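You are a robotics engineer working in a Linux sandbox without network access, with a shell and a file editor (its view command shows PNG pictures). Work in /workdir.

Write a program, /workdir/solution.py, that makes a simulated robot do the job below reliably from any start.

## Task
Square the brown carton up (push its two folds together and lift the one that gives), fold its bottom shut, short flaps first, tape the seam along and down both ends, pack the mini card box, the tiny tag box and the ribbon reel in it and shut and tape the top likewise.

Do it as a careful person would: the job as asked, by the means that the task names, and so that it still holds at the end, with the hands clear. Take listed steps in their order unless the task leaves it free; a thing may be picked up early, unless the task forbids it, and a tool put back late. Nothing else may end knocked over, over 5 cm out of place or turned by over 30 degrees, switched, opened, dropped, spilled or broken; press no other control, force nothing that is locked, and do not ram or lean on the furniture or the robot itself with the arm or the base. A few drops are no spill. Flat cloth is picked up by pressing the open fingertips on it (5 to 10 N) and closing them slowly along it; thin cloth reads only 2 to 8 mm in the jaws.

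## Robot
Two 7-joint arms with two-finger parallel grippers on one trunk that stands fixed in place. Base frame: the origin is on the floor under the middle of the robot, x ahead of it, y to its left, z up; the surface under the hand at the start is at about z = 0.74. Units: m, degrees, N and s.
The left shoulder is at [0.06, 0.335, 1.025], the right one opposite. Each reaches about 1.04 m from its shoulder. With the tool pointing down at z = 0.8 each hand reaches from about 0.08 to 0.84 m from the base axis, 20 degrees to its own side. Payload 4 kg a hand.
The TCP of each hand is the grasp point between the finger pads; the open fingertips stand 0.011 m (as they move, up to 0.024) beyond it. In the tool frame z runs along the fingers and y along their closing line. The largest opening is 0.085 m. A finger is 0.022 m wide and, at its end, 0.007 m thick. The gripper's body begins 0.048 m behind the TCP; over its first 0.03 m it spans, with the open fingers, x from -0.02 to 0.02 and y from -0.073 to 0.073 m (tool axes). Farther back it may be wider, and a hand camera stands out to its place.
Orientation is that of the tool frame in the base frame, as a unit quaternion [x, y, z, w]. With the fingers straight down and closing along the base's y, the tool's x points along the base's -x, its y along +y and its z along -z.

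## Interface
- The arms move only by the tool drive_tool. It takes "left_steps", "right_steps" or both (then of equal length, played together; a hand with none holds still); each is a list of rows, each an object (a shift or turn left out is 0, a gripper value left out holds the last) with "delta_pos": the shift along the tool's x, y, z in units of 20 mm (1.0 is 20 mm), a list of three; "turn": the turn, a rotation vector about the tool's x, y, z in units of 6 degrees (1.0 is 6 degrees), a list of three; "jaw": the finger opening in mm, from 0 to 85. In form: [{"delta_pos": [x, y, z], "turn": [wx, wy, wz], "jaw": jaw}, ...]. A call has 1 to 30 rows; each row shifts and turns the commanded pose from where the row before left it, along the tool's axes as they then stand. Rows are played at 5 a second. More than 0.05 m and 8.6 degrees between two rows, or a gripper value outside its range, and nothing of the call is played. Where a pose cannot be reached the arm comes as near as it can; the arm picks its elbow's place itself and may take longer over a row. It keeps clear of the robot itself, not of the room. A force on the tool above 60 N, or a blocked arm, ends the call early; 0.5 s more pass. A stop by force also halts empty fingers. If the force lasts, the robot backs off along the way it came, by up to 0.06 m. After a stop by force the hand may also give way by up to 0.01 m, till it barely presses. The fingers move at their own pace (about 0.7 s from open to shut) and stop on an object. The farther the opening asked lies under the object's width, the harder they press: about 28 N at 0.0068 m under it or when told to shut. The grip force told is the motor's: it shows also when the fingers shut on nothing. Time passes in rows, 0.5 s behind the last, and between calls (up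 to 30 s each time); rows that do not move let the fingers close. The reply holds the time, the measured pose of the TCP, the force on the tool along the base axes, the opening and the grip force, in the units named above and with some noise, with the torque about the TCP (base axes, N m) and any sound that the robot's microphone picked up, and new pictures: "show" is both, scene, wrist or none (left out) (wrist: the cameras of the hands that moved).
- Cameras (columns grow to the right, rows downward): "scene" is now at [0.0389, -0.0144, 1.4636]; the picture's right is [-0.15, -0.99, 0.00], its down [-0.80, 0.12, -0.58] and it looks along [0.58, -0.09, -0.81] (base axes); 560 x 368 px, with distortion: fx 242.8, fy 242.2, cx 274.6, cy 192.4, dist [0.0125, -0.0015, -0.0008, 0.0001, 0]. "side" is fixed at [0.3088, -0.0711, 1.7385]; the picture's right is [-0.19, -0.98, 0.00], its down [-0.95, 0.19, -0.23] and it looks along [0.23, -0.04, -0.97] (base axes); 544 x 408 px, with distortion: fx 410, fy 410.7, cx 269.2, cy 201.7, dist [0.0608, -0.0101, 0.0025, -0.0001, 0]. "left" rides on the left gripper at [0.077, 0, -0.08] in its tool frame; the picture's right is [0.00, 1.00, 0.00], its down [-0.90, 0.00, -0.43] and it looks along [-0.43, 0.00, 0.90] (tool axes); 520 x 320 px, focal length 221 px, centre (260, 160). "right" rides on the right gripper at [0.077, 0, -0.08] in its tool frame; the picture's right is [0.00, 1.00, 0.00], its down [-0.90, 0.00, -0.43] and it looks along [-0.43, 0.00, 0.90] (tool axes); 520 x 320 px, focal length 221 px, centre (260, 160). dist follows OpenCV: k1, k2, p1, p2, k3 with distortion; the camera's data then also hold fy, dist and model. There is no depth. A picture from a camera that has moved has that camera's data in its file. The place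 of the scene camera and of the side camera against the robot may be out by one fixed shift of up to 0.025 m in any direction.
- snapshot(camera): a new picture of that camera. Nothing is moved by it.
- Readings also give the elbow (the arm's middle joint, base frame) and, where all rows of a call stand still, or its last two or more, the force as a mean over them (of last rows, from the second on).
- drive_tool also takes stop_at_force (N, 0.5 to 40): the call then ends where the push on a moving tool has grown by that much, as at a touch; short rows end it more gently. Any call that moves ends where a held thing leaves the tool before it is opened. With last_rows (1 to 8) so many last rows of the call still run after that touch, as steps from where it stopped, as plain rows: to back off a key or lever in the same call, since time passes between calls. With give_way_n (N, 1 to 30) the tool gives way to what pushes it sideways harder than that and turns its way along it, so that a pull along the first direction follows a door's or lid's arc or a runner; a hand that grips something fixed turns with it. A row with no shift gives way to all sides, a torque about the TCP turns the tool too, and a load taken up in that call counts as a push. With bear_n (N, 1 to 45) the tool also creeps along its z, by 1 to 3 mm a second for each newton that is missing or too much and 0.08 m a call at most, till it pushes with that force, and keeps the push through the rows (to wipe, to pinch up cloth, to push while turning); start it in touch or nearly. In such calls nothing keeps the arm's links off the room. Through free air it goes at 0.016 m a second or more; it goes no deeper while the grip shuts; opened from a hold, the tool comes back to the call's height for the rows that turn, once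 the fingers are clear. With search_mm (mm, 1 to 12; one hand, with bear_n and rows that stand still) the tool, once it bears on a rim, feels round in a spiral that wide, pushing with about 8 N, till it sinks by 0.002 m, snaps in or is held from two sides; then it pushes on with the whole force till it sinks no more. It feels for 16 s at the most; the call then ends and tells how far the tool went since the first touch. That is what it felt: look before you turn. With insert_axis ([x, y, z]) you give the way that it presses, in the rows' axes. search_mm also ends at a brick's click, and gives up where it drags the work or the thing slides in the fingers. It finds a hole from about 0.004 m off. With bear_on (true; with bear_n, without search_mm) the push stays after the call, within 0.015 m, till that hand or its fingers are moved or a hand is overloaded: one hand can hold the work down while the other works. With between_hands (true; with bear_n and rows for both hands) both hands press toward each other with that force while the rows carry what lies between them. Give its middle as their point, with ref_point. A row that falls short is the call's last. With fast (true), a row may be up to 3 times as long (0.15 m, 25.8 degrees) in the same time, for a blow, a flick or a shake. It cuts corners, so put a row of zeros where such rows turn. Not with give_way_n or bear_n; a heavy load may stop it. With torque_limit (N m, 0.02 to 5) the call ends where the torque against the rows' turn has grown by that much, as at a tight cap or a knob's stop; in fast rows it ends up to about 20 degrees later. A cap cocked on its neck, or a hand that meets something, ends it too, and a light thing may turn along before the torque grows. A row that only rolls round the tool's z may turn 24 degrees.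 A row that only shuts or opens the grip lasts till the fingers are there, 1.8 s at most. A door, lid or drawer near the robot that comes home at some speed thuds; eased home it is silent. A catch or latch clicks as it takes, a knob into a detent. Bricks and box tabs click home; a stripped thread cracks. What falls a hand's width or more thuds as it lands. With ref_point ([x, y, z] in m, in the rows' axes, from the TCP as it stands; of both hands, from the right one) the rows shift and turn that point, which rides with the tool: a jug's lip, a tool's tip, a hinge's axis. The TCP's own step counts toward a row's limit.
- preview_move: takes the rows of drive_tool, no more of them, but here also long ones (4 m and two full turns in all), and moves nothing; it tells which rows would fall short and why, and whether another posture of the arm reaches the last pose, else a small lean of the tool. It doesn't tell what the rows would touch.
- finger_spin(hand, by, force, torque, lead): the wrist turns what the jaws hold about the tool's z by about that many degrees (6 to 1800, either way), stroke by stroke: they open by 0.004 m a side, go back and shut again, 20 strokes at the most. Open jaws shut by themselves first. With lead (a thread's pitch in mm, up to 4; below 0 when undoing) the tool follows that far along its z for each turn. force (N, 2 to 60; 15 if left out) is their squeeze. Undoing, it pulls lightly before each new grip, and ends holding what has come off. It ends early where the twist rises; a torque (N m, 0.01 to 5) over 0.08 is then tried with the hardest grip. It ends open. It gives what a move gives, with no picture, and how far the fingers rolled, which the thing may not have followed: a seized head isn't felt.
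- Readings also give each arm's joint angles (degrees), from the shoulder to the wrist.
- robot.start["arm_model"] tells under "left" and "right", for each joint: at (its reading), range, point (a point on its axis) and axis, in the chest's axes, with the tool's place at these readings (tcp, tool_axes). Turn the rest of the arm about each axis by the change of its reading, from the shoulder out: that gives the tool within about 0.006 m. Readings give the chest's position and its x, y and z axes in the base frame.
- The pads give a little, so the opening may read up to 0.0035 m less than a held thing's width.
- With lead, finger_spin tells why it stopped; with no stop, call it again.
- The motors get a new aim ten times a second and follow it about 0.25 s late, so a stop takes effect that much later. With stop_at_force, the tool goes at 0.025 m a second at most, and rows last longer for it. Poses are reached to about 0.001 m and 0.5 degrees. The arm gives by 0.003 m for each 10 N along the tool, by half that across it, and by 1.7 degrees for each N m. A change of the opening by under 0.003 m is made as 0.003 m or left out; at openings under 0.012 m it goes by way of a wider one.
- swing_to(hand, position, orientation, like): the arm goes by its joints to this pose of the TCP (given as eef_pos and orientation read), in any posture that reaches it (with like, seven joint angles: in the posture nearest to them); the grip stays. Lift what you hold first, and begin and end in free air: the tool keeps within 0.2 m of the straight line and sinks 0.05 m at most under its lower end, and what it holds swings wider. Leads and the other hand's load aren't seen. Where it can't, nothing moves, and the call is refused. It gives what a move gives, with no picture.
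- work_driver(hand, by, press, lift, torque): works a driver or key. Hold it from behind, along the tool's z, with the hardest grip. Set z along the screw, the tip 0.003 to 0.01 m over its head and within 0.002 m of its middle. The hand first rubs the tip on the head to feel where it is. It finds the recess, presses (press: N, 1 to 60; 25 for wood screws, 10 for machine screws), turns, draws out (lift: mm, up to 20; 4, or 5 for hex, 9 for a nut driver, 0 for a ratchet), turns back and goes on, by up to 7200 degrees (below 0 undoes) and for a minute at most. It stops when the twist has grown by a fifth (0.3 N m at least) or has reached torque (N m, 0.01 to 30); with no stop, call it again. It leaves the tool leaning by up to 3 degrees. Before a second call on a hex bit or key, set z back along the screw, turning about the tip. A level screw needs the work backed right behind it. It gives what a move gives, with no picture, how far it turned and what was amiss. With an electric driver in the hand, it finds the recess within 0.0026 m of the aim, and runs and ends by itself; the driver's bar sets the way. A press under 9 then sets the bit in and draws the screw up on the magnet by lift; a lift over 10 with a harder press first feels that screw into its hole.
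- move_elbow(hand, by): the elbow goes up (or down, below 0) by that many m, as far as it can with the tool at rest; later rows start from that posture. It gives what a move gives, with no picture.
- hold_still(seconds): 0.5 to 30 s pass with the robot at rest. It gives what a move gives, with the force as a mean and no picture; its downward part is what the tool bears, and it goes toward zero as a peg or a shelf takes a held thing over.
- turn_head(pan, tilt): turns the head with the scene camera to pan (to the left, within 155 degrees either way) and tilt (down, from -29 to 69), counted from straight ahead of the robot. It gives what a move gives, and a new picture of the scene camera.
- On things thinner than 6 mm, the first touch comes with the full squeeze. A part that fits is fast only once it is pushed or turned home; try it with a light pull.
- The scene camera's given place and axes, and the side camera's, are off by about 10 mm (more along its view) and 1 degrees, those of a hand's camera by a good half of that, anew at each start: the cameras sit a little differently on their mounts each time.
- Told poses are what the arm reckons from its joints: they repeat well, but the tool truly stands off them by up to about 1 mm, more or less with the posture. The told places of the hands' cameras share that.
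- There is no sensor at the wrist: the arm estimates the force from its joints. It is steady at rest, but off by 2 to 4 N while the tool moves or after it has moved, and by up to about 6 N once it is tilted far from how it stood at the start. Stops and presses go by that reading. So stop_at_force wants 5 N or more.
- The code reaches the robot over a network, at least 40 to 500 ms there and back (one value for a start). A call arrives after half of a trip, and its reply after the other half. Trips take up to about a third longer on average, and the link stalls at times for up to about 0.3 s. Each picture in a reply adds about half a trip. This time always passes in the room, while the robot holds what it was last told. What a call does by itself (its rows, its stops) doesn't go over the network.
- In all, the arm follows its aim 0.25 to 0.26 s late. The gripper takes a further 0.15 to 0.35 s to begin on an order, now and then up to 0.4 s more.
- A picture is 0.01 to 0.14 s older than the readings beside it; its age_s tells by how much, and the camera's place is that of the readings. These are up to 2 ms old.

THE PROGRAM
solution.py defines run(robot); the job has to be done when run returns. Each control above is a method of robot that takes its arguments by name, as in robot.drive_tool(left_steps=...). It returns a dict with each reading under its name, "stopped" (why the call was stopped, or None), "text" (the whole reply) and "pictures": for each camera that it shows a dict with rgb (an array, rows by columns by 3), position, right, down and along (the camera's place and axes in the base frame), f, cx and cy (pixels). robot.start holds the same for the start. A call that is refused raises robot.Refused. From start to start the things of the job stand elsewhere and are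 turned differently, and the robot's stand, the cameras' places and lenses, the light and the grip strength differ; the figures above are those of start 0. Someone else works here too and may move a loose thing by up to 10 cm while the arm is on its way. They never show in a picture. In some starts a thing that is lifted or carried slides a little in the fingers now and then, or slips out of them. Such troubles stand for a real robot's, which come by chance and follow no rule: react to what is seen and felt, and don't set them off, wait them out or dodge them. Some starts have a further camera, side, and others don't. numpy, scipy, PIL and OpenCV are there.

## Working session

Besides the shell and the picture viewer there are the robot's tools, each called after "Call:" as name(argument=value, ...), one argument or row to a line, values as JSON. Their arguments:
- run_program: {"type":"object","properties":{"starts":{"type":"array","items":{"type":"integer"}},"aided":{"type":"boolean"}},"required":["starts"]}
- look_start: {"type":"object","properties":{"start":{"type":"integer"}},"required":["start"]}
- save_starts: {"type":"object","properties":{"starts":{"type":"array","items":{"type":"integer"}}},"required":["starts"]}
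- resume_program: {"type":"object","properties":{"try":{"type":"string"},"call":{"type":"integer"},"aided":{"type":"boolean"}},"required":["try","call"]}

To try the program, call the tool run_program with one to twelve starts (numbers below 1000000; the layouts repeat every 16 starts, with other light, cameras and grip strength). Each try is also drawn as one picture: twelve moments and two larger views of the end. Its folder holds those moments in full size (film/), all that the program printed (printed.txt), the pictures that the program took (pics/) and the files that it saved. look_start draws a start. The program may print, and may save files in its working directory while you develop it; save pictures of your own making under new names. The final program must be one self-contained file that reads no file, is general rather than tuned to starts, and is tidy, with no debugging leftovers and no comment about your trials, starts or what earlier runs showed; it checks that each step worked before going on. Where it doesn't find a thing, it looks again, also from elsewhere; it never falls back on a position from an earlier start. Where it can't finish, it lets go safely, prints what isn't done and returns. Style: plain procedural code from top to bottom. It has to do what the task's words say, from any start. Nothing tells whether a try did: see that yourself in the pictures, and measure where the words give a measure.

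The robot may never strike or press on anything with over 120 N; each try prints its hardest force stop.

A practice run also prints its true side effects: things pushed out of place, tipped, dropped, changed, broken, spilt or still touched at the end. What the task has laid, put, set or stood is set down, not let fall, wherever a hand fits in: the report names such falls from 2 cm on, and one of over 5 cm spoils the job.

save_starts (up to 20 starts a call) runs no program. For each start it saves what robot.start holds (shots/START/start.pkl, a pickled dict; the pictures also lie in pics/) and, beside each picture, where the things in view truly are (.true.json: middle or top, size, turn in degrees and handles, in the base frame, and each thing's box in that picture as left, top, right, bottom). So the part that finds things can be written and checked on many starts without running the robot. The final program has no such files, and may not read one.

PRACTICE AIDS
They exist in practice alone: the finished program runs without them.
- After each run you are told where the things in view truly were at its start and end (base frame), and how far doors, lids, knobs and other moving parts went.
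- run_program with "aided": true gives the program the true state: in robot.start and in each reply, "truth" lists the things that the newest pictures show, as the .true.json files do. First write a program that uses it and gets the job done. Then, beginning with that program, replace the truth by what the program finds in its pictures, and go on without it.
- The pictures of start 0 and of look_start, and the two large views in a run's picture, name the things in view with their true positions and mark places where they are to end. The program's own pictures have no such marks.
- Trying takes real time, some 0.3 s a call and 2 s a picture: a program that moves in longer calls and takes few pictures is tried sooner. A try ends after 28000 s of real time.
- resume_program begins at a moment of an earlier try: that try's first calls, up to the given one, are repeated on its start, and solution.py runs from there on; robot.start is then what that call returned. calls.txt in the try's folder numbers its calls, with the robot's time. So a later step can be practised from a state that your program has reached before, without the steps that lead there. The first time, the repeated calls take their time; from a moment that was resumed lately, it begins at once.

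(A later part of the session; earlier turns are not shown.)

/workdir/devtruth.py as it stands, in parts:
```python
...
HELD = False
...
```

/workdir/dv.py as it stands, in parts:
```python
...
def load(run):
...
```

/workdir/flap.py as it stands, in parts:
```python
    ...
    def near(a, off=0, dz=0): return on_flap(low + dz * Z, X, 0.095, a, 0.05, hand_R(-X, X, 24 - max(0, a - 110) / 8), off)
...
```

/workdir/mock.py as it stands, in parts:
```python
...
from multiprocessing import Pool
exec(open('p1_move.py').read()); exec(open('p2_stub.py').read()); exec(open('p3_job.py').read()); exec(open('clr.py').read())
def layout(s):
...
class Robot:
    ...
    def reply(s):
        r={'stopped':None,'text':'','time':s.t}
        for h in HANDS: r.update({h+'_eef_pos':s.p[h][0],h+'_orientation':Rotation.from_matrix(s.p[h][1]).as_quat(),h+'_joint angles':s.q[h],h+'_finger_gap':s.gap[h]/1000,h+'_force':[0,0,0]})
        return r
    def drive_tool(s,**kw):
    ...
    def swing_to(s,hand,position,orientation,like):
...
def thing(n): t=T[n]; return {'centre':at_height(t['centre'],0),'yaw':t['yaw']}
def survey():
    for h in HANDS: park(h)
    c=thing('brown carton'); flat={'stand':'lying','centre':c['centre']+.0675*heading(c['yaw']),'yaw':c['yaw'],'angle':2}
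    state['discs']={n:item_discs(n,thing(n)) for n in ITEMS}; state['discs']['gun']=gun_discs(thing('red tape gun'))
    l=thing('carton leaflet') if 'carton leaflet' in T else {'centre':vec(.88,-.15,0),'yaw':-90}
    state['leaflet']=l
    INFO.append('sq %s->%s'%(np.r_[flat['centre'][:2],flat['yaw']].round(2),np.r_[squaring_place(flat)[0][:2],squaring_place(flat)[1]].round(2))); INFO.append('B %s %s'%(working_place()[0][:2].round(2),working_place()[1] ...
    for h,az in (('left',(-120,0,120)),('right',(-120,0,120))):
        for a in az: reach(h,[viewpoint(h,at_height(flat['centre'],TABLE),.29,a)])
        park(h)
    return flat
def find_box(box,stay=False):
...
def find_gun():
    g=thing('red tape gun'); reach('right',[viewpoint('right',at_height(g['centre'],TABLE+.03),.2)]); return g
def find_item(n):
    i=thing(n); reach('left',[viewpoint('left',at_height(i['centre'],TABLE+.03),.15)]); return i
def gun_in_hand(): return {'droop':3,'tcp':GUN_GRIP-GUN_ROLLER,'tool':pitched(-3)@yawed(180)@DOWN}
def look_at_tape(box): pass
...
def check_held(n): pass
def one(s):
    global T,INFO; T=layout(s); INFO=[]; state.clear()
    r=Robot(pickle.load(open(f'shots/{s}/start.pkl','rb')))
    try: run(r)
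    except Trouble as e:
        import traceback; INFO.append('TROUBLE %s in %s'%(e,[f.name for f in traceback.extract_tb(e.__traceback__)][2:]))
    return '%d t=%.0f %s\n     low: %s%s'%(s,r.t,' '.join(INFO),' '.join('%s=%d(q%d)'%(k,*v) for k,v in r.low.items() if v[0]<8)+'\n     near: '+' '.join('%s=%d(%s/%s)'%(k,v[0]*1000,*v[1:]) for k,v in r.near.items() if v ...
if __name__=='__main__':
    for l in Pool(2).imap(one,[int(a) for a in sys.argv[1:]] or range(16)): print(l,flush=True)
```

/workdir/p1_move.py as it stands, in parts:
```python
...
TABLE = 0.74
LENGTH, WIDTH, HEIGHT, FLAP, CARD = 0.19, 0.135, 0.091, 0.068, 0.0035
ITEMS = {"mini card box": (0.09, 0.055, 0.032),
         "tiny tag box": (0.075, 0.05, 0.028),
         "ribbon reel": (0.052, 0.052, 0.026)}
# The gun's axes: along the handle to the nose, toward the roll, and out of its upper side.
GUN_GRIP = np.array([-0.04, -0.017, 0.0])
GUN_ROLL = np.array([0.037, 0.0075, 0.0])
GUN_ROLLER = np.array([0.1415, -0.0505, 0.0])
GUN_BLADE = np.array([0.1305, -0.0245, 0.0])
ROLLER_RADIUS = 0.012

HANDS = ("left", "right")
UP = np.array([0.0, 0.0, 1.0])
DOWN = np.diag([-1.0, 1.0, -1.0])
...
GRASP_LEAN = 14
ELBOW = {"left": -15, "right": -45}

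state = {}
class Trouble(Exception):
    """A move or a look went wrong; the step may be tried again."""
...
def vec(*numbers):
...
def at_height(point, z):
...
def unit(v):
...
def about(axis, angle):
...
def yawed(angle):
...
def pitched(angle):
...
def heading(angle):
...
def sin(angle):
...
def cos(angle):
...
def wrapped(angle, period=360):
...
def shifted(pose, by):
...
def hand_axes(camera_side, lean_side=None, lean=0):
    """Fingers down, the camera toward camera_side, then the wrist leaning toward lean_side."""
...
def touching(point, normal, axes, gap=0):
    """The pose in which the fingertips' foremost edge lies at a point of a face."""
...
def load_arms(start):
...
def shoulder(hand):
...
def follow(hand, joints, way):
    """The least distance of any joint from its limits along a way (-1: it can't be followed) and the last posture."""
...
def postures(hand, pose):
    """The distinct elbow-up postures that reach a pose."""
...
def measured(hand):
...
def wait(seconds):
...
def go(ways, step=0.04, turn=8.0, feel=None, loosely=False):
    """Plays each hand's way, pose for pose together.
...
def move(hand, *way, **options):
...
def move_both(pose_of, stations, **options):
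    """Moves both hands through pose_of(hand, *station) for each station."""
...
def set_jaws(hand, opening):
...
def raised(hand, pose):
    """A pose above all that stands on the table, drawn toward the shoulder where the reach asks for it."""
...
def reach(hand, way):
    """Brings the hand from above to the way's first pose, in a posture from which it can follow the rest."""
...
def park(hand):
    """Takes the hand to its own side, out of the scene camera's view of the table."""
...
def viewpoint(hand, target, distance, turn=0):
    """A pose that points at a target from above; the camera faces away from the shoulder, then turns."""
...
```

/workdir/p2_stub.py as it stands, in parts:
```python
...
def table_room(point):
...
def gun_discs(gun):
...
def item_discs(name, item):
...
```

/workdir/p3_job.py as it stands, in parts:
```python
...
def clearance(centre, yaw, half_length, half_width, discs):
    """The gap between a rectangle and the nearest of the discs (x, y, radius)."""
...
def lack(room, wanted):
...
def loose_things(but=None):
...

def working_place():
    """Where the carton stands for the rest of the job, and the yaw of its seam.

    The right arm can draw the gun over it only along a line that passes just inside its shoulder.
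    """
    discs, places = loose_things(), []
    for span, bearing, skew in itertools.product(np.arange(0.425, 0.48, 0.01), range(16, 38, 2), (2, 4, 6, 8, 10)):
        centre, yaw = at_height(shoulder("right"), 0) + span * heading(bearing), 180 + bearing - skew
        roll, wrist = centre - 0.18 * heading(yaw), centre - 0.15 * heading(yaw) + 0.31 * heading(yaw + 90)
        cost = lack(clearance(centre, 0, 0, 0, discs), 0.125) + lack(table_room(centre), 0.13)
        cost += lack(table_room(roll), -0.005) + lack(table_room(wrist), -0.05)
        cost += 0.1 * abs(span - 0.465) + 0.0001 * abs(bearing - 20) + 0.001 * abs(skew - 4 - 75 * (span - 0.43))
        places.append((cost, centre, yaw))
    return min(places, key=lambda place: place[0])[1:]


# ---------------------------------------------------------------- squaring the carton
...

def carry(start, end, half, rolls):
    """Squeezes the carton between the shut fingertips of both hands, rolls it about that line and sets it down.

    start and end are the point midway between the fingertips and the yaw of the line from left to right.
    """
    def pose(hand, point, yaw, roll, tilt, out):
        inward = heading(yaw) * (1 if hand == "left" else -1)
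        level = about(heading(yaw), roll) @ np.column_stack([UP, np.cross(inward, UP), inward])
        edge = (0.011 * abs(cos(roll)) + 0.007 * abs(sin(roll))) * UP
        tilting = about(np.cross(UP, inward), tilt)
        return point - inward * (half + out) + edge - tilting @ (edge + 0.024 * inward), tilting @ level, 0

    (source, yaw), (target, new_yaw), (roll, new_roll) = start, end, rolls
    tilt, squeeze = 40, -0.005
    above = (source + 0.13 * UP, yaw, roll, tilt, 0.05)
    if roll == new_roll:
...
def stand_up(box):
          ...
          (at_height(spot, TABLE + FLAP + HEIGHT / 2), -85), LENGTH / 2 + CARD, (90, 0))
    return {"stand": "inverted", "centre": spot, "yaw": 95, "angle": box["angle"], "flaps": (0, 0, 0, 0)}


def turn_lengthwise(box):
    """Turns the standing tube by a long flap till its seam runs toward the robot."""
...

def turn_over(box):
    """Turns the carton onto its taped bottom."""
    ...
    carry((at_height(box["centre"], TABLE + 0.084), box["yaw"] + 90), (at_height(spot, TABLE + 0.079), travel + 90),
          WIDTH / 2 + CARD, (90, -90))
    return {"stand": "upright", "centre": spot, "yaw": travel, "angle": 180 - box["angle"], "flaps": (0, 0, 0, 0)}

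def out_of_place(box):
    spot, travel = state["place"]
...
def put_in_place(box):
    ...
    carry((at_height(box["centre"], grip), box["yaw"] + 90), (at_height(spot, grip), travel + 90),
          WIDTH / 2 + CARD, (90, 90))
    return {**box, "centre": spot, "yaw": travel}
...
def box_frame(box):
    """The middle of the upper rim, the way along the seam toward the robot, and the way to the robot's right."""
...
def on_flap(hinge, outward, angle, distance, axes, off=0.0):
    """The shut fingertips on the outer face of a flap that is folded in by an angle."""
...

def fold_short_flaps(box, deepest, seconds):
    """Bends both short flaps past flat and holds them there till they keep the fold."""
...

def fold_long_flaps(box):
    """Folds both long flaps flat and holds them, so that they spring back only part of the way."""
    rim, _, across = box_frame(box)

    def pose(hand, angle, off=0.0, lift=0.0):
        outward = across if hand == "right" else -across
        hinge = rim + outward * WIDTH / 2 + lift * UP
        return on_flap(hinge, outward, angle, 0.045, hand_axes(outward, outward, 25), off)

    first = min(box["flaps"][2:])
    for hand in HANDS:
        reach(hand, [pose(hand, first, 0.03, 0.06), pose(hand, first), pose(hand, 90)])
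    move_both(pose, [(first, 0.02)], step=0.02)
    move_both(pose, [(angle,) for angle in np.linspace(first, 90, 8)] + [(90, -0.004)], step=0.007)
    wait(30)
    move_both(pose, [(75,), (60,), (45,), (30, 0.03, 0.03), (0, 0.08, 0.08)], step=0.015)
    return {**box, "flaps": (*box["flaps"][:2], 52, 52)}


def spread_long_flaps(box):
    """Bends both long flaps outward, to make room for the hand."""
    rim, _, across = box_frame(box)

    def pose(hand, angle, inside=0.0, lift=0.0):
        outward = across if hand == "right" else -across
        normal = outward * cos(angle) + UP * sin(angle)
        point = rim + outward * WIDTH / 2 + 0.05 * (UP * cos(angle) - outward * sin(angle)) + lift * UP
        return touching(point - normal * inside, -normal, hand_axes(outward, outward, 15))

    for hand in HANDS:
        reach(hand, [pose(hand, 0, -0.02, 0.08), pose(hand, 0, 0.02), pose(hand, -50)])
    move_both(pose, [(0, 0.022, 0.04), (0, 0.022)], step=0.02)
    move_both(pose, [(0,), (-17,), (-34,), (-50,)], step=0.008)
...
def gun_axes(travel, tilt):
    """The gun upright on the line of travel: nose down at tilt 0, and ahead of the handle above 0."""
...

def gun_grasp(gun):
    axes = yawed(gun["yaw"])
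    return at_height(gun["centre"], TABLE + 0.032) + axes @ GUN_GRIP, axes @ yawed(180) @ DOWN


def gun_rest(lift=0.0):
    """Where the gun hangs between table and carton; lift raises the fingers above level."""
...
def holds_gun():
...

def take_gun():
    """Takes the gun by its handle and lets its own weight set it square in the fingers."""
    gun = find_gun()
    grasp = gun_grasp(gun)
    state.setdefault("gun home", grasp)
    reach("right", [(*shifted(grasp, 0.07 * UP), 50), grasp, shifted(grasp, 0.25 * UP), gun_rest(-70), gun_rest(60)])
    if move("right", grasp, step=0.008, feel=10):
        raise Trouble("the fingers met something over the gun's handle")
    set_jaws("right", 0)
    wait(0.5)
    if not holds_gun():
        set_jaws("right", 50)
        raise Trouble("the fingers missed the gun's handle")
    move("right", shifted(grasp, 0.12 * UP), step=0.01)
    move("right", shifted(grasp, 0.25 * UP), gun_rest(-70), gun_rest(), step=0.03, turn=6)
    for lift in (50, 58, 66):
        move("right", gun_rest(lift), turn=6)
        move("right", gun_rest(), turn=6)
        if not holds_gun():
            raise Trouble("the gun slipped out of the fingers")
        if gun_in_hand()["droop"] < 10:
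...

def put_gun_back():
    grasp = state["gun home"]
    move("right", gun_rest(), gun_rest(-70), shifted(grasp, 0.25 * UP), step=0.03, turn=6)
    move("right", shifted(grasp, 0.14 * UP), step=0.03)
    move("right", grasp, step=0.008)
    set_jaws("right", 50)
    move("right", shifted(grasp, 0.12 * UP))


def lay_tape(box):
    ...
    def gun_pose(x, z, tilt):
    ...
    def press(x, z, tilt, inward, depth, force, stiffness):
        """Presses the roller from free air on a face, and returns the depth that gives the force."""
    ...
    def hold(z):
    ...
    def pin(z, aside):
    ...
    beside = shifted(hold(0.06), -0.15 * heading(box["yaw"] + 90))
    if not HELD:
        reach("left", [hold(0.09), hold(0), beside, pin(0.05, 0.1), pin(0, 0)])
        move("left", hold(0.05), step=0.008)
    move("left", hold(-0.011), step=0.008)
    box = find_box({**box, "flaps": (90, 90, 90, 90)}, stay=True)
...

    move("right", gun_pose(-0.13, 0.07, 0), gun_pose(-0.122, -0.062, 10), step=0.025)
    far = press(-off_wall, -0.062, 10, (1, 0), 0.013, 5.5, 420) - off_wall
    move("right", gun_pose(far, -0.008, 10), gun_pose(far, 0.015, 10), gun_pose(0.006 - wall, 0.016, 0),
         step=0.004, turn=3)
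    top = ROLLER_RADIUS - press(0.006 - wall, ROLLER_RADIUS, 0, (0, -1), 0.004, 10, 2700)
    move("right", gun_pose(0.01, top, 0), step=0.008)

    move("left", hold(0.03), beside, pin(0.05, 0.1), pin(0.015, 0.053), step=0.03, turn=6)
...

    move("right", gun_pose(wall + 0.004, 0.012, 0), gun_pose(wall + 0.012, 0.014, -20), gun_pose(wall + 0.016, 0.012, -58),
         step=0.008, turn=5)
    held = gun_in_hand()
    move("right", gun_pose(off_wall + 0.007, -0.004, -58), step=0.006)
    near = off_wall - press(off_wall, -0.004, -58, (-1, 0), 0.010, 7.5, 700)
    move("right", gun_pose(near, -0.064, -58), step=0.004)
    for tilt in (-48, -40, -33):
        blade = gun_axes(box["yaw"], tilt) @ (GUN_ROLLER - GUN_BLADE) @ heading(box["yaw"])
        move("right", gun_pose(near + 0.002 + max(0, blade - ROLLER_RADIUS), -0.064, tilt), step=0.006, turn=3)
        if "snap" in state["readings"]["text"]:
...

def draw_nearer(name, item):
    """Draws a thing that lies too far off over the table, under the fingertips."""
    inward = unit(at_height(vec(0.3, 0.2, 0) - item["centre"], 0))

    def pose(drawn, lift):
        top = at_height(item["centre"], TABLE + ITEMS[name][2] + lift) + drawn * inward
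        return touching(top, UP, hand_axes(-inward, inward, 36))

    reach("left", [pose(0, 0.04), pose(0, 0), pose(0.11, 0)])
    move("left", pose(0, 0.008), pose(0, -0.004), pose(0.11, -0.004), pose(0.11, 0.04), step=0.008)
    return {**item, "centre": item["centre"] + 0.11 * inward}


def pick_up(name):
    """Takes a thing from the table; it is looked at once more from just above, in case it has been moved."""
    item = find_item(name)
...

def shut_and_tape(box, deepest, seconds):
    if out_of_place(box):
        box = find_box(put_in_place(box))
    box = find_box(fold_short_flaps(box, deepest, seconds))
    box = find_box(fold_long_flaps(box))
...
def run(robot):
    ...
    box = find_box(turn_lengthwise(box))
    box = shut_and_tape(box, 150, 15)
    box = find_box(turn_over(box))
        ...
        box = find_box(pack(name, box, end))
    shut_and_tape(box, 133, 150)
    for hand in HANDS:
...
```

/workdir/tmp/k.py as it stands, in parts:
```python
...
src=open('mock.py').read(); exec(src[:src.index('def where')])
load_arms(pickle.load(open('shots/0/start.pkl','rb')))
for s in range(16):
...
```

```bash
cd /workdir && python3 - <<'EOF'
s=open('p1_move.py').read()
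s=s.replace('GUN_GRIP = np.array([-0.04, -0.017, 0.0])','GUN_GRIP = np.array([-0.053, -0.017, -0.002])')
s=s.replace('"right": -45}','"right": -55}')
open('p1_move.py','w').write(s)
s=open('p3_job.py').read()
def swap(name,new):
    global s
    i=s.index('def %s('%name); j=s.index('\n\n\n',i); s=s[:i]+new.strip('\n')+s[j:]
swap('working_place','''
def working_place():
    """Where the carton stands for the rest of the job, and the yaw of its seam.

    The right arm can draw the gun over it only along a line that passes just outside its shoulder.
    """
    discs, places = loose_things(), []
    for span, bearing, skew in itertools.product(np.arange(0.42, 0.485, 0.01), range(8, 34, 2), (4, 6, 8, 10, 12)):
        centre, yaw = at_height(shoulder("right"), 0) + span * heading(bearing), 180 + bearing + skew
        roll, wrist = centre - 0.18 * heading(yaw), centre - 0.15 * heading(yaw) + 0.26 * heading(yaw + 90)
        cost = lack(clearance(centre, 0, 0, 0, discs), 0.125) + lack(table_room(centre), 0.13)
        cost += lack(table_room(roll), -0.005) + lack(table_room(wrist), -0.08)
        cost += 0.1 * abs(span - 0.45) + 0.0001 * abs(bearing - 16) + 0.001 * abs(skew - 8 + 150 * (span - 0.45))
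        places.append((cost, centre, yaw))
    return min(places, key=lambda place: place[0])[1:]
''')
swap('fold_short_flaps','''
def fold_short_flaps(box):
    """Bends both short flaps past flat and holds them there for a while, so that they keep most of the fold."""
    rim, along, _ = box_frame(box)

    def pose(hand, angle, off=0.0, lift=0.0):
        outward, axes = -along, hand_axes(-along)
        if hand == "left":
            aside = about(along, np.interp(angle, (50, 130), (14, 0)))
            outward, axes = along, aside @ hand_axes(-along, along, np.interp(angle, (110, 150), (24, 19)))
        return on_flap(rim + outward * LENGTH / 2 + (lift - 0.0045) * UP, outward, angle, 0.05, axes, off)

    first, deepest = min(box["flaps"][:2]), 127
    for hand in ("right", "left"):
        reach(hand, [pose(hand, first, 0.02, 0.06), pose(hand, first), pose(hand, deepest)])
    move_both(pose, [(first, 0.02)], step=0.02)
    move_both(pose, [(angle,) for angle in np.linspace(first, deepest, 10)], step=0.008)
    wait(15)
    move_both(pose, [(angle,) for angle in np.linspace(deepest, 70, 5)] + [(55, 0, 0.07)], step=0.012)
    return {**box, "flaps": (72, 72, *box["flaps"][2:])}
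''')
swap('fold_long_flaps','''
def fold_long_flaps(box):
    """Folds the long flaps over the short ones and holds them, so that they spring back only part of the way.

    The right hand keeps both short flaps down till the left long flap lies on them.
    """
    rim, _, across = box_frame(box)

    def keep(z):
        return touching(rim + 0.036 * across + z * UP, UP, hand_axes(across, across, 12), 85)

    def pose(hand, angle, off=0.0, lift=0.0):
        outward, lean = (across, 25) if hand == "right" else (-across, 32)
        hinge = rim + outward * WIDTH / 2 + lift * UP
        return on_flap(hinge, outward, angle, 0.045, hand_axes(outward, outward, lean), off)

    def arc(hand):
        return [pose(hand, angle) for angle in np.linspace(first[hand], 90, 8)] + [pose(hand, 90, -0.004)]

    first = dict(zip(HANDS, box["flaps"][2:]))
    outside = {hand: pose(hand, first[hand], 0.025, 0.06) for hand in HANDS}
    reach("left", [outside["left"], *arc("left")])
    reach("right", [keep(0.10), keep(0), keep(0.10), outside["right"], *arc("right")])
    go({"left": [pose("left", first["left"], 0.02)], "right": [keep(0.035)]}, step=0.02)
    move("right", keep(-0.011), step=0.008)
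    move("left", *arc("left"), step=0.007)
    move("right", keep(0.095), outside["right"], pose("right", first["right"], 0.02), step=0.02)
    move("right", *arc("right"), step=0.007)
    wait(25)
    move_both(pose, [(75,), (60,), (45,), (30, 0.03, 0.03), (0, 0.08, 0.08)], step=0.015)
    return {**box, "flaps": (88, 88, 52, 52)}
''')
swap('gun_grasp','''
def gun_grasp(gun):
    axes = yawed(gun["yaw"])
    return at_height(gun["centre"], TABLE + GUN_THICKNESS / 2) + axes @ GUN_GRIP, axes @ yawed(180) @ DOWN
''')
swap('gun_rest','''
def gun_rest(slant=33):
    """Where the gun hangs between table and carton, with the fingers slanting down to it."""
    return vec(0.42, -0.44, 1.12), gun_axes(185, 0) @ pitched(-slant) @ yawed(180) @ DOWN
''')
swap('take_gun','''
def take_gun():
    """Takes the gun by its handle; its weight swings it round in the fingers till the handle lies at the palm."""
    gun = find_gun()
    grasp = gun_grasp(gun)
    state.setdefault("gun home", grasp)
    reach("right", [(*shifted(grasp, 0.07 * UP), 50), grasp, shifted(grasp, 0.27 * UP), gun_rest(80), gun_rest()])
    if move("right", grasp, step=0.008, feel=10):
        raise Trouble("the fingers met something over the gun's handle")
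    set_jaws("right", 0)
    wait(0.5)
    if not holds_gun():
        set_jaws("right", 50)
        raise Trouble("the fingers missed the gun's handle")
    move("right", shifted(grasp, 0.14 * UP), step=0.008)
    gun_in_hand()
    move("right", shifted(grasp, 0.27 * UP), gun_rest(80), gun_rest(), step=0.03, turn=6)
    if not holds_gun():
        raise Trouble("the gun slipped out of the fingers")
''')
swap('put_gun_back','''
def put_gun_back():
    grasp = state["gun home"]
    move("right", gun_rest(), gun_rest(80), shifted(grasp, 0.27 * UP), step=0.03, turn=6)
    move("right", shifted(grasp, 0.15 * UP), step=0.03)
    move("right", shifted(grasp, 0.002 * UP), step=0.008)
    set_jaws("right", 50)
    move("right", shifted(grasp, 0.12 * UP))
''')
s=s.replace('''    if not HELD:
        reach("left", [hold(0.09), hold(0), beside, pin(0.05, 0.1), pin(0, 0)])
        move("left", hold(0.05), step=0.008)
''','''    reach("left", [hold(0.09), hold(0), beside, pin(0.05, 0.1), pin(0, 0)])
    move("left", hold(0.05), step=0.008)
''')
s=s.replace('''    move("right", gun_pose(-0.13, 0.07, 0), gun_pose(-0.122, -0.062, 10), step=0.025)
    far = press(-off_wall, -0.062, 10, (1, 0), 0.013, 5.5, 420) - off_wall
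    move("right", gun_pose(far, -0.008, 10), gun_pose(far, 0.015, 10), gun_pose(0.006 - wall, 0.016, 0),
         step=0.004, turn=3)
    top = ROLLER_RADIUS - press(0.006 - wall, ROLLER_RADIUS, 0, (0, -1), 0.004, 10, 2700)
    move("right", gun_pose(0.01, top, 0), step=0.008)
''','''    move("right", gun_pose(-0.11, 0.06, -18), gun_pose(-0.124, 0.02, -12), gun_pose(-0.122, -0.058, 2), step=0.025)
    far = press(-off_wall, -0.058, 2, (1, 0), 0.018, 5.8, 300) - off_wall
    move("right", gun_pose(far, -0.005, -6), gun_pose(far, 0.015, -9), gun_pose(0.006 - wall, 0.016, -10),
         step=0.004, turn=3)
    top = ROLLER_RADIUS - press(0.006 - wall, ROLLER_RADIUS, -10, (0, -1), 0.004, 10, 2700)
    move("right", gun_pose(0.01, top, 0), step=0.008)
''')
s=s.replace('''gun_pose(wall + 0.016, 0.012, -58)''','gun_pose(wall + 0.016, 0.012, -57)').replace('-0.004, -58','-0.004, -57').replace('(-1, 0), 0.010, 7.5, 700)','(-1, 0), 0.011, 6.5, 580)').replace('gun_pose(near, -0.064, -58)','gun_pose(near, -0.06, -57)').replace('ROLLER_RADIUS), -0.064, tilt)','ROLLER_RADIUS), -0.06, tilt)')
swap('draw_nearer','''
def draw_nearer(name, item):
    """Hooks the fingertips behind a thing that lies too far off and draws it over the table."""
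    inward = unit(at_height(vec(0.2, 0.25, 0) - item["centre"], 0))
    behind = np.hypot(*ITEMS[name][:2]) / 2 + 0.02

    def pose(drawn, lift):
        tip = at_height(item["centre"], TABLE + 0.008 + lift) + (drawn - behind) * inward
        return touching(tip, UP, hand_axes(-inward, inward, 30), 22)

    reach("left", [pose(0, 0.06), pose(0, 0), pose(0.13, 0)])
    move("left", pose(0, 0), step=0.008, feel=10)
    move("left", pose(0.13, 0), pose(0.12, 0.01), pose(0.11, 0.07), step=0.008)
    return {**item, "centre": item["centre"] + 0.10 * inward}
''')
s=s.replace('def shut_and_tape(box, deepest, seconds):','def shut_and_tape(box):').replace('fold_short_flaps(box, deepest, seconds))','fold_short_flaps(box))').replace('shut_and_tape(box, 150, 15)','shut_and_tape(box)').replace('shut_and_tape(box, 133, 150)','shut_and_tape(box)')
open('p3_job.py','w').write(s)
s=open('p1_move.py').read()
s=s.replace('ROLLER_RADIUS = 0.012','GUN_THICKNESS, ROLLER_RADIUS = 0.058, 0.012')
open('p1_move.py','w').write(s)
s=open('mock.py').read()
s=s.replace('''def find_item(n):
    i=thing(n); reach('left',[viewpoint('left',at_height(i['centre'],TABLE+.03),.15)]); return i''','''def find_item(n,stay=False):
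    i=thing(n)
    if not stay: reach('left',[viewpoint('left',at_height(i['centre'],TABLE+.03),.15)])
    return i''')
s=s.replace("def gun_in_hand(): return {'droop':3,'tcp':GUN_GRIP-GUN_ROLLER,'tool':pitched(-3)@yawed(180)@DOWN}","""import os; TAU=float(os.environ.get('TAU',34))
def gun_in_hand(): return {'droop':TAU,'tcp':vec(-.053-.021*sin(TAU),-.017,-.023+.021*cos(TAU))-GUN_ROLLER,'tool':pitched(-TAU)@yawed(180)@DOWN}
def push_at(*a): return 6
_print=print
def print(*a,**k):
    if not str(a[0]).startswith('>>'): _print(*a,**k)""")
s=s.replace("h+'_force':[0,0,0]}","h+'_force':[0,0,0],h+'_ft_torque':[0,0,0]}")
open('mock.py','w').write(s)
EOF
time python3 mock.py 0 7 10 2>&1 | cut -c1-700
```

```text
0 t=943 sq [  0.49  -0.14 -83.  ]->[  0.49  -0.14 -83.  ] B [ 0.49 -0.21] 204 
('park.reach:r', 547, array([ 0.55, -0.34,  1.09]), array([-0.31,  0.7 , -0.64]), array([ -22.,   49.,   -1.,   50.,  144., -116., -141.]))
     low: park.reach:r=-1(q0) stand_up.carry.reach:r=5(q5) stand_up.carry:r=1(q5) turn_over.carry.reach:r=0(q5) turn_over.carry:l=0(q7) turn_over.carry:r=0(q5)
     near: park.reach=23(cam/knuck) fold_short_flaps.reach=3(hand/upper) fold_short_flaps.reach.swing=13(hand/upper) fold_short_flaps=-20(cam/cam) fold_long_flaps=10(cam/cam) lay_tape=15(fore/upper) lay_tape.press=5(fore/upper) spread_long_flaps=12(cam/cam)
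     swings: park:r park:l reach:r park:r reach:l stand_up.carry:l stand_up.carry:r park:r reach:l park:r fold_short_flaps:l reach:l fold_long_flaps:l park:r reach:l lay_tape:l reach:l turn_over.carry:l turn_over.carry:r park:r reach:l spread_long_flaps:l reach:l pack.pick_up:l reach:l pack.pick_up:l reach:l fold_short_flaps:l reach:l fold_long_flaps:l park:r reach:l lay_tape:l reach:l
7 t=943 sq [  0.42  -0.18 -85.  ]->[  0.42  -0.18 -85.  ] B [ 0.45 -0.12] 216 
('turn_over.carry:l', 544, array([ 0.38, -0.01,  0.83]), array([ 0.45, -0.62, -0.64]), array([ 40.,  40.,  -2., 142.,  10., -51., -88.])) 
('turn_over.carry:l', 544, array([ 0.37, -0.01,  0.87]), array([ 0.45, -0.62, -0.64]), array([ 40.,  40.,  -2., 142.,  10., -51., -88.])) 
('park.reach:r', 546, array([ 0.54, -0.24,  1.09]), array([-0.45,  0.62, -0.64]), array([ -10.,   48.,   -3.,   51.,  145., -115., -141.])) 
('reach:l', 551, array([ 0.38, -0.01,  1.06]), array([ 0.45, -0.62, -0.64]), array([  17.,    2.,  -24.,  134.,   62.,  -11., -143.])) 
('spread_long_flaps:l', 572, array([ 0.37, -0.01,  1.02]), array([ 0.15, -0.21, -0.97]), array([ 18.,  19., -38.,  98.,  14.,  53., 175.])) 
('reach:l', 932, array([0.44, 0.  , 1.02]), array([ 0.42, -0.57, -0.71]), array([   7.,   12.,  -28.,  126.,   95.,  -10., -166.]))
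     low: park.reach:r=-1(q0) reach:l=-1(q0) stand_up.carry.reach:r=5(q5) stand_up.carry:r=0(q5) fold_long_flaps:l=3(q7) turn_over.carry.reach:l=4(q4) turn_over.carry.reach:r=0(q5) turn_over.carry:l=-1(q0) turn_over.carry:r=0(q5) spread_long_flaps.reach:l=0(q7) spread_long_flaps:l=-1(q0)
     near: park.reach=19(cam/knuck) fold_short_flaps.reach=-1(hand/upper) fold_short_flaps=-20(cam/cam) fold_long_flaps=10(cam/cam) lay_tape=23(fore/upper) lay_tape.press=12(fore/upper) spread_long_flaps=11(cam/cam)
     swings: park:r reach:l park:l reach:r park:r reach:l stand_up.carry:l stand_up.carry:r park:r reach:l park:r fold_long_flaps:l park:r reach:l turn_over.carry:l turn_over.carry:r park:r reach:l pack.pick_up:l pack:l reach:l fold_long_flaps:l park:r reach:l
10 t=968 sq [   0.33   -0.21 -105.  ]->[   0.39   -0.19 -102.  ] B [ 0.45 -0.19] 212 
('park.reach:r', 580, array([ 0.53, -0.31,  1.06]), array([-0.41,  0.65, -0.64]), array([ -17.,   49.,    0.,   56.,  147., -113., -133.]))
     low: park.reach:r=-1(q0) reach:l=0(q5) stand_up.carry:r=7(q5) fold_long_flaps.reach:l=4(q7) fold_long_flaps:l=2(q7) turn_over.carry.reach:r=0(q5) turn_over.carry:l=7(q4) turn_over.carry:r=0(q5) spread_long_flaps.reach:l=5(q5) spread_long_flaps:l=2(q5)
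     near: park.reach=21(cam/knuck) fold_short_flaps.reach=-15(hand/upper) fold_short_flaps.reach.swing=11(hand/upper) fold_short_flaps=-20(cam/cam) fold_long_flaps=10(cam/cam) lay_tape=0(fore/upper) lay_tape.press=-10(fore/upper) spread_long_flaps=12(cam/cam)
     swings: park:r park:l reach:r park:r reach:l stand_up.carry:l stand_up.carry:r park:r reach:l park:r fold_short_flaps:l reach:l fold_long_flaps:l park:r reach:l turn_over.carry:l turn_over.carry:r park:r reach:l spread_long_flaps:l reach:l fold_short_flaps:l reach:l fold_long_flaps:l park:r reach:l
real	0m32.332s
user	0m54.336s
sys	0m0.155s
```

```bash
cd /workdir && cat > m2.py <<'EOF'
# isolated mock: m2.py 'python statement using box' [stand]
import sys
src=open('mock.py').read(); exec(src[:src.index('def one(s)')])
PLACES=[(.45,10,8),(.45,16,8),(.43,22,10),(.42,26,12),(.48,14,4)]
START=pickle.load(open('shots/0/start.pkl','rb'))
def trial(a):
    global T,INFO
    code,stand,(span,bearing,skew)=a; T=layout(0); INFO=[]; state.clear(); r=Robot(START)
    state.update(robot=r,readings=dict(START)); load_arms(START); state['aim']={h:measured(h) for h in HANDS}
    state['discs']={n:item_discs(n,thing(n)) for n in ITEMS}; state['discs']['gun']=gun_discs(thing('red tape gun'))
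    B=at_height(shoulder('right'),0)+span*heading(bearing); state['place']=(B,180+bearing+skew)
    box={'stand':stand,'centre':B,'yaw':180+bearing+skew,'angle':90,'flaps':(0,0,0,0) if stand=='inverted' else (0,0,-25,-25)}
    park('left'); find_box(box); r.low={}; r.near={}; r.ns=0; err=''
    try: exec(code,globals(),{'box':box})
    except Trouble as e: err='TROUBLE %s'%e
    short=lambda k:k.replace('<module>.','').replace('fold_','').replace('_flaps','').replace('turn_over.','')
    return '  %s %s low: %s | near: %s | %d sw'%((span,bearing,skew),err,' '.join('%s=%d(q%d)'%(short(k),*v) for k,v in r.low.items() if v[0]<9),' '.join('%s=%d(%s/%s)'%(short(k),v[0]*1000,*v[1:]) for k,v in r.near.items() if v[0]<.03),r.ns)
if __name__=='__main__':
    args=sys.argv[1:]; sys.argv=sys.argv[:1]
    with Pool(2) as pool:
        for a in args:
            code,_,stands=a.partition('@')
            for stand in (stands or 'inverted').split(','):
                print(code,stand); print('\n'.join(pool.map(trial,[(code,stand,p) for p in PLACES])))
EOF
python3 - <<'EOF'
s=open('/workdir/p3_job.py').read()
s=s.replace('''def carry(start, end, half, rolls):''','''def carry(start, end, half, rolls, tilt=40, offset={"left": 0, "right": 0}):''')
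s=s.replace('''        level = about(heading(yaw), roll) @''','''        level = about(heading(yaw), roll + offset[hand]) @''').replace("    tilt, squeeze = 40, -0.005\n","    squeeze = -0.005\n")
s=s.replace("def turn_over(box):","def turn_over(box, rolls=(90, -90), **kw):").replace("WIDTH / 2 + CARD, (90, -90))","WIDTH / 2 + CARD, rolls, **kw)")
open('/workdir/p3_job.py','w').write(s)
EOF
A=(); for r in "(90,-90)" "(90,270)"; do for l in 0 180; do for rr in 0 180; do A+=("find_box(turn_over(box,$r,tilt=50,offset=dict(left=$l,right=$rr)))"); done; done; done; time python3 m2.py "${A[@]}" | cut -c1-190
```

```text
find_box(turn_over(box,(90,-90),tilt=50,offset=dict(left=0,right=0))) inverted
  (0.45, 10, 8)  low: carry.reach.drive_tool.where:r=0(q5) carry.drive_tool.where:l=0(q7) carry.drive_tool.where:r=0(q5) find_box.park.reach.drive_tool.where:r=0(q6) | near:  | 6 sw
  (0.45, 16, 8)  low: carry.reach.drive_tool.where:r=0(q5) carry.drive_tool.where:l=0(q7) carry.drive_tool.where:r=0(q5) find_box.park.reach.drive_tool.where:r=1(q6) | near:  | 6 sw
  (0.43, 22, 10)  low: carry.reach.drive_tool.where:r=0(q5) carry.drive_tool.where:l=0(q7) carry.drive_tool.where:r=0(q5) find_box.park.reach.drive_tool.where:r=1(q6) | near:  | 7 sw
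  (0.42, 26, 12)  low: carry.reach.drive_tool.where:r=0(q5) carry.drive_tool.where:l=8(q4) carry.drive_tool.where:r=0(q5) find_box.park.reach.drive_tool.where:r=0(q6) | near:  | 7 sw
  (0.48, 14, 4)  low: carry.reach.drive_tool.where:r=0(q5) carry.drive_tool.where:l=0(q7) carry.drive_tool.where:r=0(q5) find_box.park.reach.drive_tool.where:r=2(q6) | near:  | 6 sw
find_box(turn_over(box,(90,-90),tilt=50,offset=dict(left=0,right=180))) inverted
  (0.45, 10, 8)  low: carry.drive_tool.where:l=0(q7) find_box.park.reach.drive_tool.where:r=3(q6) | near:  | 2 sw
  (0.45, 16, 8)  low: carry.drive_tool.where:l=0(q7) find_box.park.reach.drive_tool.where:r=3(q6) | near:  | 2 sw
  (0.43, 22, 10)  low: carry.drive_tool.where:l=0(q7) find_box.park.reach.drive_tool.where:r=3(q6) | near:  | 3 sw
  (0.42, 26, 12)  low: carry.drive_tool.where:l=8(q4) find_box.park.reach.drive_tool.where:r=3(q6) | near:  | 3 sw
  (0.48, 14, 4)  low: carry.drive_tool.where:l=0(q7) find_box.park.reach.drive_tool.where:r=4(q6) | near:  | 2 sw
find_box(turn_over(box,(90,-90),tilt=50,offset=dict(left=180,right=0))) inverted
  (0.45, 10, 8)  low: carry.reach.drive_tool.where:l=1(q5) carry.reach.drive_tool.where:r=0(q5) carry.drive_tool.where:l=0(q5) carry.drive_tool.where:r=0(q5) find_box.park.reach.drive_tool.w
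  (0.45, 16, 8) TROUBLE the left arm can't reach its work low:  | near:  | 0 sw
  (0.43, 22, 10) TROUBLE the left arm can't reach its work low:  | near:  | 0 sw
  (0.42, 26, 12) TROUBLE the left arm can't reach its work low:  | near:  | 0 sw
  (0.48, 14, 4)  low: carry.reach.drive_tool.where:l=1(q5) carry.reach.drive_tool.where:r=0(q5) carry.drive_tool.where:l=0(q5) carry.drive_tool.where:r=0(q5) find_box.park.reach.drive_tool.w
find_box(turn_over(box,(90,-90),tilt=50,offset=dict(left=180,right=180))) inverted
  (0.45, 10, 8)  low: carry.reach.drive_tool.where:l=1(q5) carry.drive_tool.where:l=0(q5) find_box.park.reach.drive_tool.where:r=3(q6) find_box.reach.drive_tool.where:l=0(q5) | near:  | 8 sw
  (0.45, 16, 8) TROUBLE the left arm can't reach its work low:  | near:  | 0 sw
  (0.43, 22, 10) TROUBLE the left arm can't reach its work low:  | near:  | 0 sw
  (0.42, 26, 12) TROUBLE the left arm can't reach its work low:  | near:  | 0 sw
  (0.48, 14, 4)  low: carry.reach.drive_tool.where:l=1(q5) carry.drive_tool.where:l=0(q5) find_box.park.reach.drive_tool.where:r=4(q6) find_box.reach.drive_tool.where:l=0(q5) | near:  | 8 sw
find_box(turn_over(box,(90,270),tilt=50,offset=dict(left=0,right=0))) inverted
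  (0.45, 10, 8)  low: carry.reach.drive_tool.where:l=1(q5) carry.drive_tool.where:l=2(q2) carry.drive_tool.where:r=5(q7) find_box.park.reach.drive_tool.where:r=0(q6) | near:  | 6 sw
  (0.45, 16, 8) TROUBLE the left arm can't reach its work low:  | near:  | 0 sw
  (0.43, 22, 10) TROUBLE the left arm can't reach its work low:  | near:  | 0 sw
  (0.42, 26, 12) TROUBLE the left arm can't reach its work low:  | near:  | 0 sw
  (0.48, 14, 4)  low: carry.reach.drive_tool.where:l=1(q5) carry.drive_tool.where:l=2(q2) carry.drive_tool.where:r=6(q7) find_box.park.reach.drive_tool.where:r=2(q6) | near:  | 6 sw
find_box(turn_over(box,(90,270),tilt=50,offset=dict(left=0,right=180))) inverted
  (0.45, 10, 8)  low: carry.reach.drive_tool.where:l=1(q5) carry.reach.drive_tool.where:r=7(q6) carry.drive_tool.where:l=2(q2) carry.drive_tool.where:r=2(q7) find_box.park.reach.drive_tool.w
  (0.45, 16, 8) TROUBLE the left arm can't reach its work low:  | near:  | 0 sw
  (0.43, 22, 10) TROUBLE the left arm can't reach its work low:  | near:  | 0 sw
  (0.42, 26, 12) TROUBLE the left arm can't reach its work low:  | near:  | 0 sw
  (0.48, 14, 4)  low: carry.reach.drive_tool.where:l=1(q5) carry.drive_tool.where:l=2(q2) carry.drive_tool.where:r=4(q2) find_box.park.reach.drive_tool.where:r=0(q6) | near:  | 5 sw
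find_box(turn_over(box,(90,270),tilt=50,offset=dict(left=180,right=0))) inverted
  (0.45, 10, 8)  low: carry.drive_tool.where:r=5(q7) find_box.park.reach.drive_tool.where:r=0(q6) | near:  | 4 sw
  (0.45, 16, 8)  low: carry.drive_tool.where:r=6(q7) find_box.park.reach.drive_tool.where:r=0(q6) | near:  | 4 sw
  (0.43, 22, 10)  low: carry.drive_tool.where:r=8(q7) find_box.park.reach.drive_tool.where:r=1(q6) | near:  | 3 sw
  (0.42, 26, 12)  low: carry.drive_tool.where:l=0(q2) carry.drive_tool.where:r=8(q7) find_box.park.reach.drive_tool.where:r=0(q6) | near:  | 5 sw
  (0.48, 14, 4)  low: carry.drive_tool.where:r=6(q7) find_box.park.reach.drive_tool.where:r=2(q6) | near:  | 3 sw
find_box(turn_over(box,(90,270),tilt=50,offset=dict(left=180,right=180))) inverted
  (0.45, 10, 8)  low: carry.reach.drive_tool.where:r=7(q6) carry.drive_tool.where:r=2(q7) find_box.park.reach.drive_tool.where:r=-1(q0) | near:  | 3 sw
  (0.45, 16, 8)  low: carry.reach.drive_tool.where:r=7(q6) carry.drive_tool.where:r=2(q7) find_box.park.reach.drive_tool.where:r=-1(q0) | near:  | 3 sw
  (0.43, 22, 10)  low: carry.reach.drive_tool.where:r=7(q6) carry.drive_tool.where:r=1(q7) find_box.park.reach.drive_tool.where:r=-1(q0) | near:  | 2 sw
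  (0.42, 26, 12)  low: carry.reach.drive_tool.where:r=6(q6) carry.drive_tool.where:l=0(q2) carry.drive_tool.where:r=0(q7) find_box.park.reach.drive_tool.where:r=-1(q0) | near:  | 4 sw
  (0.48, 14, 4)  low: carry.drive_tool.where:r=4(q2) find_box.park.reach.drive_tool.where:r=0(q6) | near:  | 2 sw
real	0m23.502s
user	0m41.378s
sys	0m0.168s
```

```bash
cd /workdir && python3 - <<'EOF'
s=open('m2.py').read()
s=s.replace("k.replace('<module>.','')","k.replace('<module>.','').replace('.drive_tool.where','').replace('.swing_to.where','').replace('trial.','')")
open('m2.py','w').write(s)
s=open('p3_job.py').read()
i=s.index('def carry('); j=s.index('def turn_lengthwise')
s=s[:i]+'''def carry(start, end, half, rolls, tilt):
    """Squeezes the carton between the shut fingertips of both hands, rolls it about that line and sets it down.

    start and end are the point midway between the fingertips and the yaw of the line from left to right;
    rolls tells for each hand where its camera stands at the start and at the end, from above.
    """
    def pose(hand, point, yaw, share, tilt, out):
        inward, roll = heading(yaw) * (1 if hand == "left" else -1), np.interp(share, (0, 1), rolls[hand])
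        level = about(heading(yaw), roll) @ np.column_stack([UP, np.cross(inward, UP), inward])
        edge = (0.011 * abs(cos(roll)) + 0.007 * abs(sin(roll))) * UP
        tilting = about(np.cross(UP, inward), tilt)
        return point - inward * (half + out) + edge - tilting @ (edge + 0.024 * inward), tilting @ level, 0

    (source, yaw), (target, new_yaw), squeeze = start, end, -0.005
    above = (source + 0.13 * UP, yaw, 0, tilt, 0.04)
    if np.ptp(rolls["left"]) == 0:
        aloft = [(source + 0.02 * UP, yaw, 0, tilt), (target + 0.02 * UP, new_yaw, 1, tilt)]
    else:
        free, free_yaw = vec(FX, FY, TABLE + 0.19), yaw + wrapped(FYAW - yaw)
        aloft = [(at_height(source, free[2]), yaw, 0, tilt), (free, free_yaw, 0, tilt), (free, free_yaw, 0, 0),
                 (free, free_yaw, 0.5, 0), (free, free_yaw, 1, 0), (free, free_yaw, 1, tilt),
                 (at_height(target, free[2]), new_yaw, 1, tilt)]
    aloft = [(*station, squeeze) for station in aloft]
    down = (target - 0.002 * UP, new_yaw, 1, tilt)
    away = (target + 0.15 * UP, new_yaw, 1, tilt, 0.04)
    for hand in HANDS:
        reach(hand, [pose(hand, *station) for station in [above, (source, yaw, 0, tilt, 0), *aloft, (*down, 0), away]])
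    move_both(pose, [(source, yaw, 0, tilt, 0.025)], step=0.025)
    move_both(pose, [(source, yaw, 0, tilt, squeeze)], step=0.004)
    move_both(pose, aloft + [(target + 0.008 * UP, new_yaw, 1, tilt, squeeze)], step=0.012, turn=5.5)
    move_both(pose, [(*down, squeeze), (*down, 0.012)], step=0.003)
    move_both(pose, [(*down, 0.035), away])


def stand_up(box):
    """Stands the lying tube on its top flaps, where it has room to be turned."""
    spot, _ = state["place"] = working_place()
    carry((at_height(box["centre"], TABLE + 0.071), box["yaw"]), (at_height(spot, TABLE + FLAP + HEIGHT / 2), -85),
          LENGTH / 2 + CARD, {"left": (90, 0), "right": (90, 0)}, 40)
    return {"stand": "inverted", "centre": spot, "yaw": 95, "angle": box["angle"], "flaps": (0, 0, 0, 0)}


'''+s[j:]
i=s.index('def turn_over('); j=s.index('def out_of_place')
s=s[:i]+'''def turn_over(box):
    """Turns the carton onto its taped bottom."""
    spot, travel = state["place"]
    carry((at_height(box["centre"], TABLE + 0.084), box["yaw"] + 90), (at_height(spot, TABLE + 0.079), travel + 90),
          WIDTH / 2 + CARD, {"left": (90, -90), "right": (270, 90)}, 46)
    return {"stand": "upright", "centre": spot, "yaw": travel, "angle": 180 - box["angle"], "flaps": (0, 0, 0, 0)}


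'''+s[j:]
s=s.replace("WIDTH / 2 + CARD, (90, 90))",'WIDTH / 2 + CARD, {"left": (90, 90), "right": (270, 270)}, 46)')
s="FX,FY,FYAW=.47,-.17,-88\n"+s
open('p3_job.py','w').write(s)
EOF
python3 m2.py "global FX,FY,FYAW; FX,FY,FYAW=.47,-.17,-88;turn_over(box)" "global FX,FY,FYAW; FX,FY,FYAW=.47,-.12,-78;turn_over(box)" "global FX,FY,FYAW; FX,FY,FYAW=.43,-.17,-78;turn_over(box)" "global FX,FY,FYAW; FX,FY,FYAW=.47,-.12,-88;turn_over(box)" | cut -c1-150
```

```text
global FX,FY,FYAW; FX,FY,FYAW=.47,-.17,-88;turn_over(box) inverted
  (0.45, 10, 8)  low: carry:l=2(q7) | near:  | 1 sw
  (0.45, 16, 8)  low: carry:l=0(q7) | near:  | 1 sw
  (0.43, 22, 10)  low: carry:l=0(q7) | near:  | 1 sw
  (0.42, 26, 12)  low: carry:l=5(q4) | near:  | 1 sw
  (0.48, 14, 4)  low: carry:l=0(q7) | near:  | 1 sw
global FX,FY,FYAW; FX,FY,FYAW=.47,-.12,-78;turn_over(box) inverted
  (0.45, 10, 8)  low: carry:l=0(q2) | near:  | 4 sw
  (0.45, 16, 8)  low:  | near:  | 4 sw
  (0.43, 22, 10)  low: carry:l=2(q7) | near:  | 1 sw
  (0.42, 26, 12)  low: carry:l=5(q4) | near:  | 1 sw
  (0.48, 14, 4)  low:  | near:  | 4 sw
global FX,FY,FYAW; FX,FY,FYAW=.43,-.17,-78;turn_over(box) inverted
  (0.45, 10, 8)  low: carry:l=0(q2) | near:  | 1 sw
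  (0.45, 16, 8) TROUBLE the left arm can't reach its work low:  | near:  | 0 sw
  (0.43, 22, 10) TROUBLE the left arm can't reach its work low:  | near:  | 0 sw
  (0.42, 26, 12)  low: carry:l=5(q4) | near:  | 1 sw
  (0.48, 14, 4)  low:  | near:  | 4 sw
global FX,FY,FYAW; FX,FY,FYAW=.47,-.12,-88;turn_over(box) inverted
  (0.45, 10, 8)  low: carry:l=0(q7) | near:  | 1 sw
  (0.45, 16, 8)  low: carry:l=0(q7) | near:  | 1 sw
  (0.43, 22, 10)  low: carry:l=0(q7) | near:  | 1 sw
  (0.42, 26, 12)  low: carry:l=5(q4) | near:  | 1 sw
  (0.48, 14, 4)  low: carry:l=0(q7) | near:  | 1 sw
```

```bash
cd /workdir && cat > tmp/k.py <<'EOF'
import sys
src=open('m2.py').read(); exec(src[:src.index('def trial')])
class Stop(Exception): pass
def job(a):
    global FX,FY,FYAW,reach,move_both
    FX,FY,FYAW,el=a; ELBOW['left']=el; load_arms(START); out={h:[] for h in HANDS}
    def reach(hand,way):
        ar=raised(hand,way[0]); out[hand].append(max([follow(hand,q,[ar]+way)[0] for q in postures(hand,ar) if hand=='right' or q[5]>0] or [-1]))
    move_both=lambda *a,**k:None
    for span,bearing,skew in PLACES[:4]:
        B=at_height(shoulder('right'),0)+span*heading(bearing); state['place']=(B,180+bearing+skew)
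        turn_over({'stand':'inverted','centre':B,'yaw':180+bearing+skew,'angle':90})
    return round(np.mean(np.minimum(np.minimum(out['left'],out['right']),12)),1),a,np.round(out['left']).tolist(),np.round(out['right']).tolist()
if __name__=='__main__':
    with Pool(2) as p: R=p.map(job,list(itertools.product((.44,.50),(-.2,-.13),(-98,-88,-76),(-15,-40,10))))
    for r in sorted(R)[::-1][:8]: print(*r)
EOF
time python3 tmp/k.py
```

```text
5.5 (0.5, -0.13, -76, -40) [3.0, 1.0, 8.0, 10.0] [13.0, 13.0, 13.0, 12.0]
4.7 (0.44, -0.13, -88, -40) [0.0, 0.0, 9.0, 10.0] [13.0, 13.0, 13.0, 12.0]
3.0 (0.5, -0.13, -88, -40) [0.0, 0.0, 2.0, 10.0] [13.0, 13.0, 13.0, 12.0]
2.8 (0.44, -0.2, -88, -40) [0.0, 0.0, 12.0, -1.0] [13.0, 13.0, 13.0, 12.0]
2.7 (0.44, -0.13, -76, -40) [-1.0, -1.0, 3.0, 10.0] [13.0, 13.0, 13.0, 12.0]
2.6 (0.5, -0.13, -76, -15) [0.0, 0.0, 0.0, 10.0] [13.0, 13.0, 13.0, 12.0]
2.6 (0.5, -0.2, -76, -40) [-1.0, -1.0, 3.0, 10.0] [11.0, 10.0, 10.0, 10.0]
2.6 (0.44, -0.13, -88, -15) [0.0, 0.0, 0.0, 10.0] [13.0, 13.0, 13.0, 12.0]
real	0m18.831s
user	0m36.250s
sys	0m0.048s
```

```bash
cd /workdir && cat > tmp/k.py <<'EOF'
import sys
src=open('m2.py').read(); exec(src[:src.index('def trial')])
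load_arms(START)
def reach(hand,way):
    if hand=='right': return
    ar=raised(hand,way[0])
    for q in postures(hand,ar):
        print('start',q.round()); w=[ar]+way
        for a,b in zip(w,w[1:]):
            m,q=follow(hand,q,[a,b])
            if q is None: print('  x'); break
            print('  ',q.round().astype(int),end='')
        print()
move_both=lambda *a,**k:None
span,bearing,skew=PLACES[1]
B=at_height(shoulder('right'),0)+span*heading(bearing); state['place']=(B,180+bearing+skew)
turn_over({'stand':'inverted','centre':B,'yaw':180+bearing+skew,'angle':90})
EOF
python3 tmp/k.py | sed -E 's/ +/ /g'
```

```text
start [ 24. 11. -17. 103. -32. 30. 140.]
 [ 12 24 -33 115 -49 8 164] [ 8 52 -50 114 -41 -20 170] [ 22 30 -26 109 -58 6 172] xTraceback (most recent call last):
  File "/workdir/tmp/k.py", line 17, in <module>
    turn_over({'stand':'inverted','centre':B,'yaw':180+bearing+skew,'angle':90})
    ~~~~~~~~~^^^^^^^^^^^^^^^^^^^^^^^^^^^^^^^^^^^^^^^^^^^^^^^^^^^^^^^^^^^^^^^^^^^
  File "<string>", line 195, in turn_over
  File "<string>", line 156, in carry
  File "/workdir/tmp/k.py", line 13, in reach
    print()
    ~~~~~^^
  File "<string>", line 75, in print
IndexError: tuple index out of range
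```

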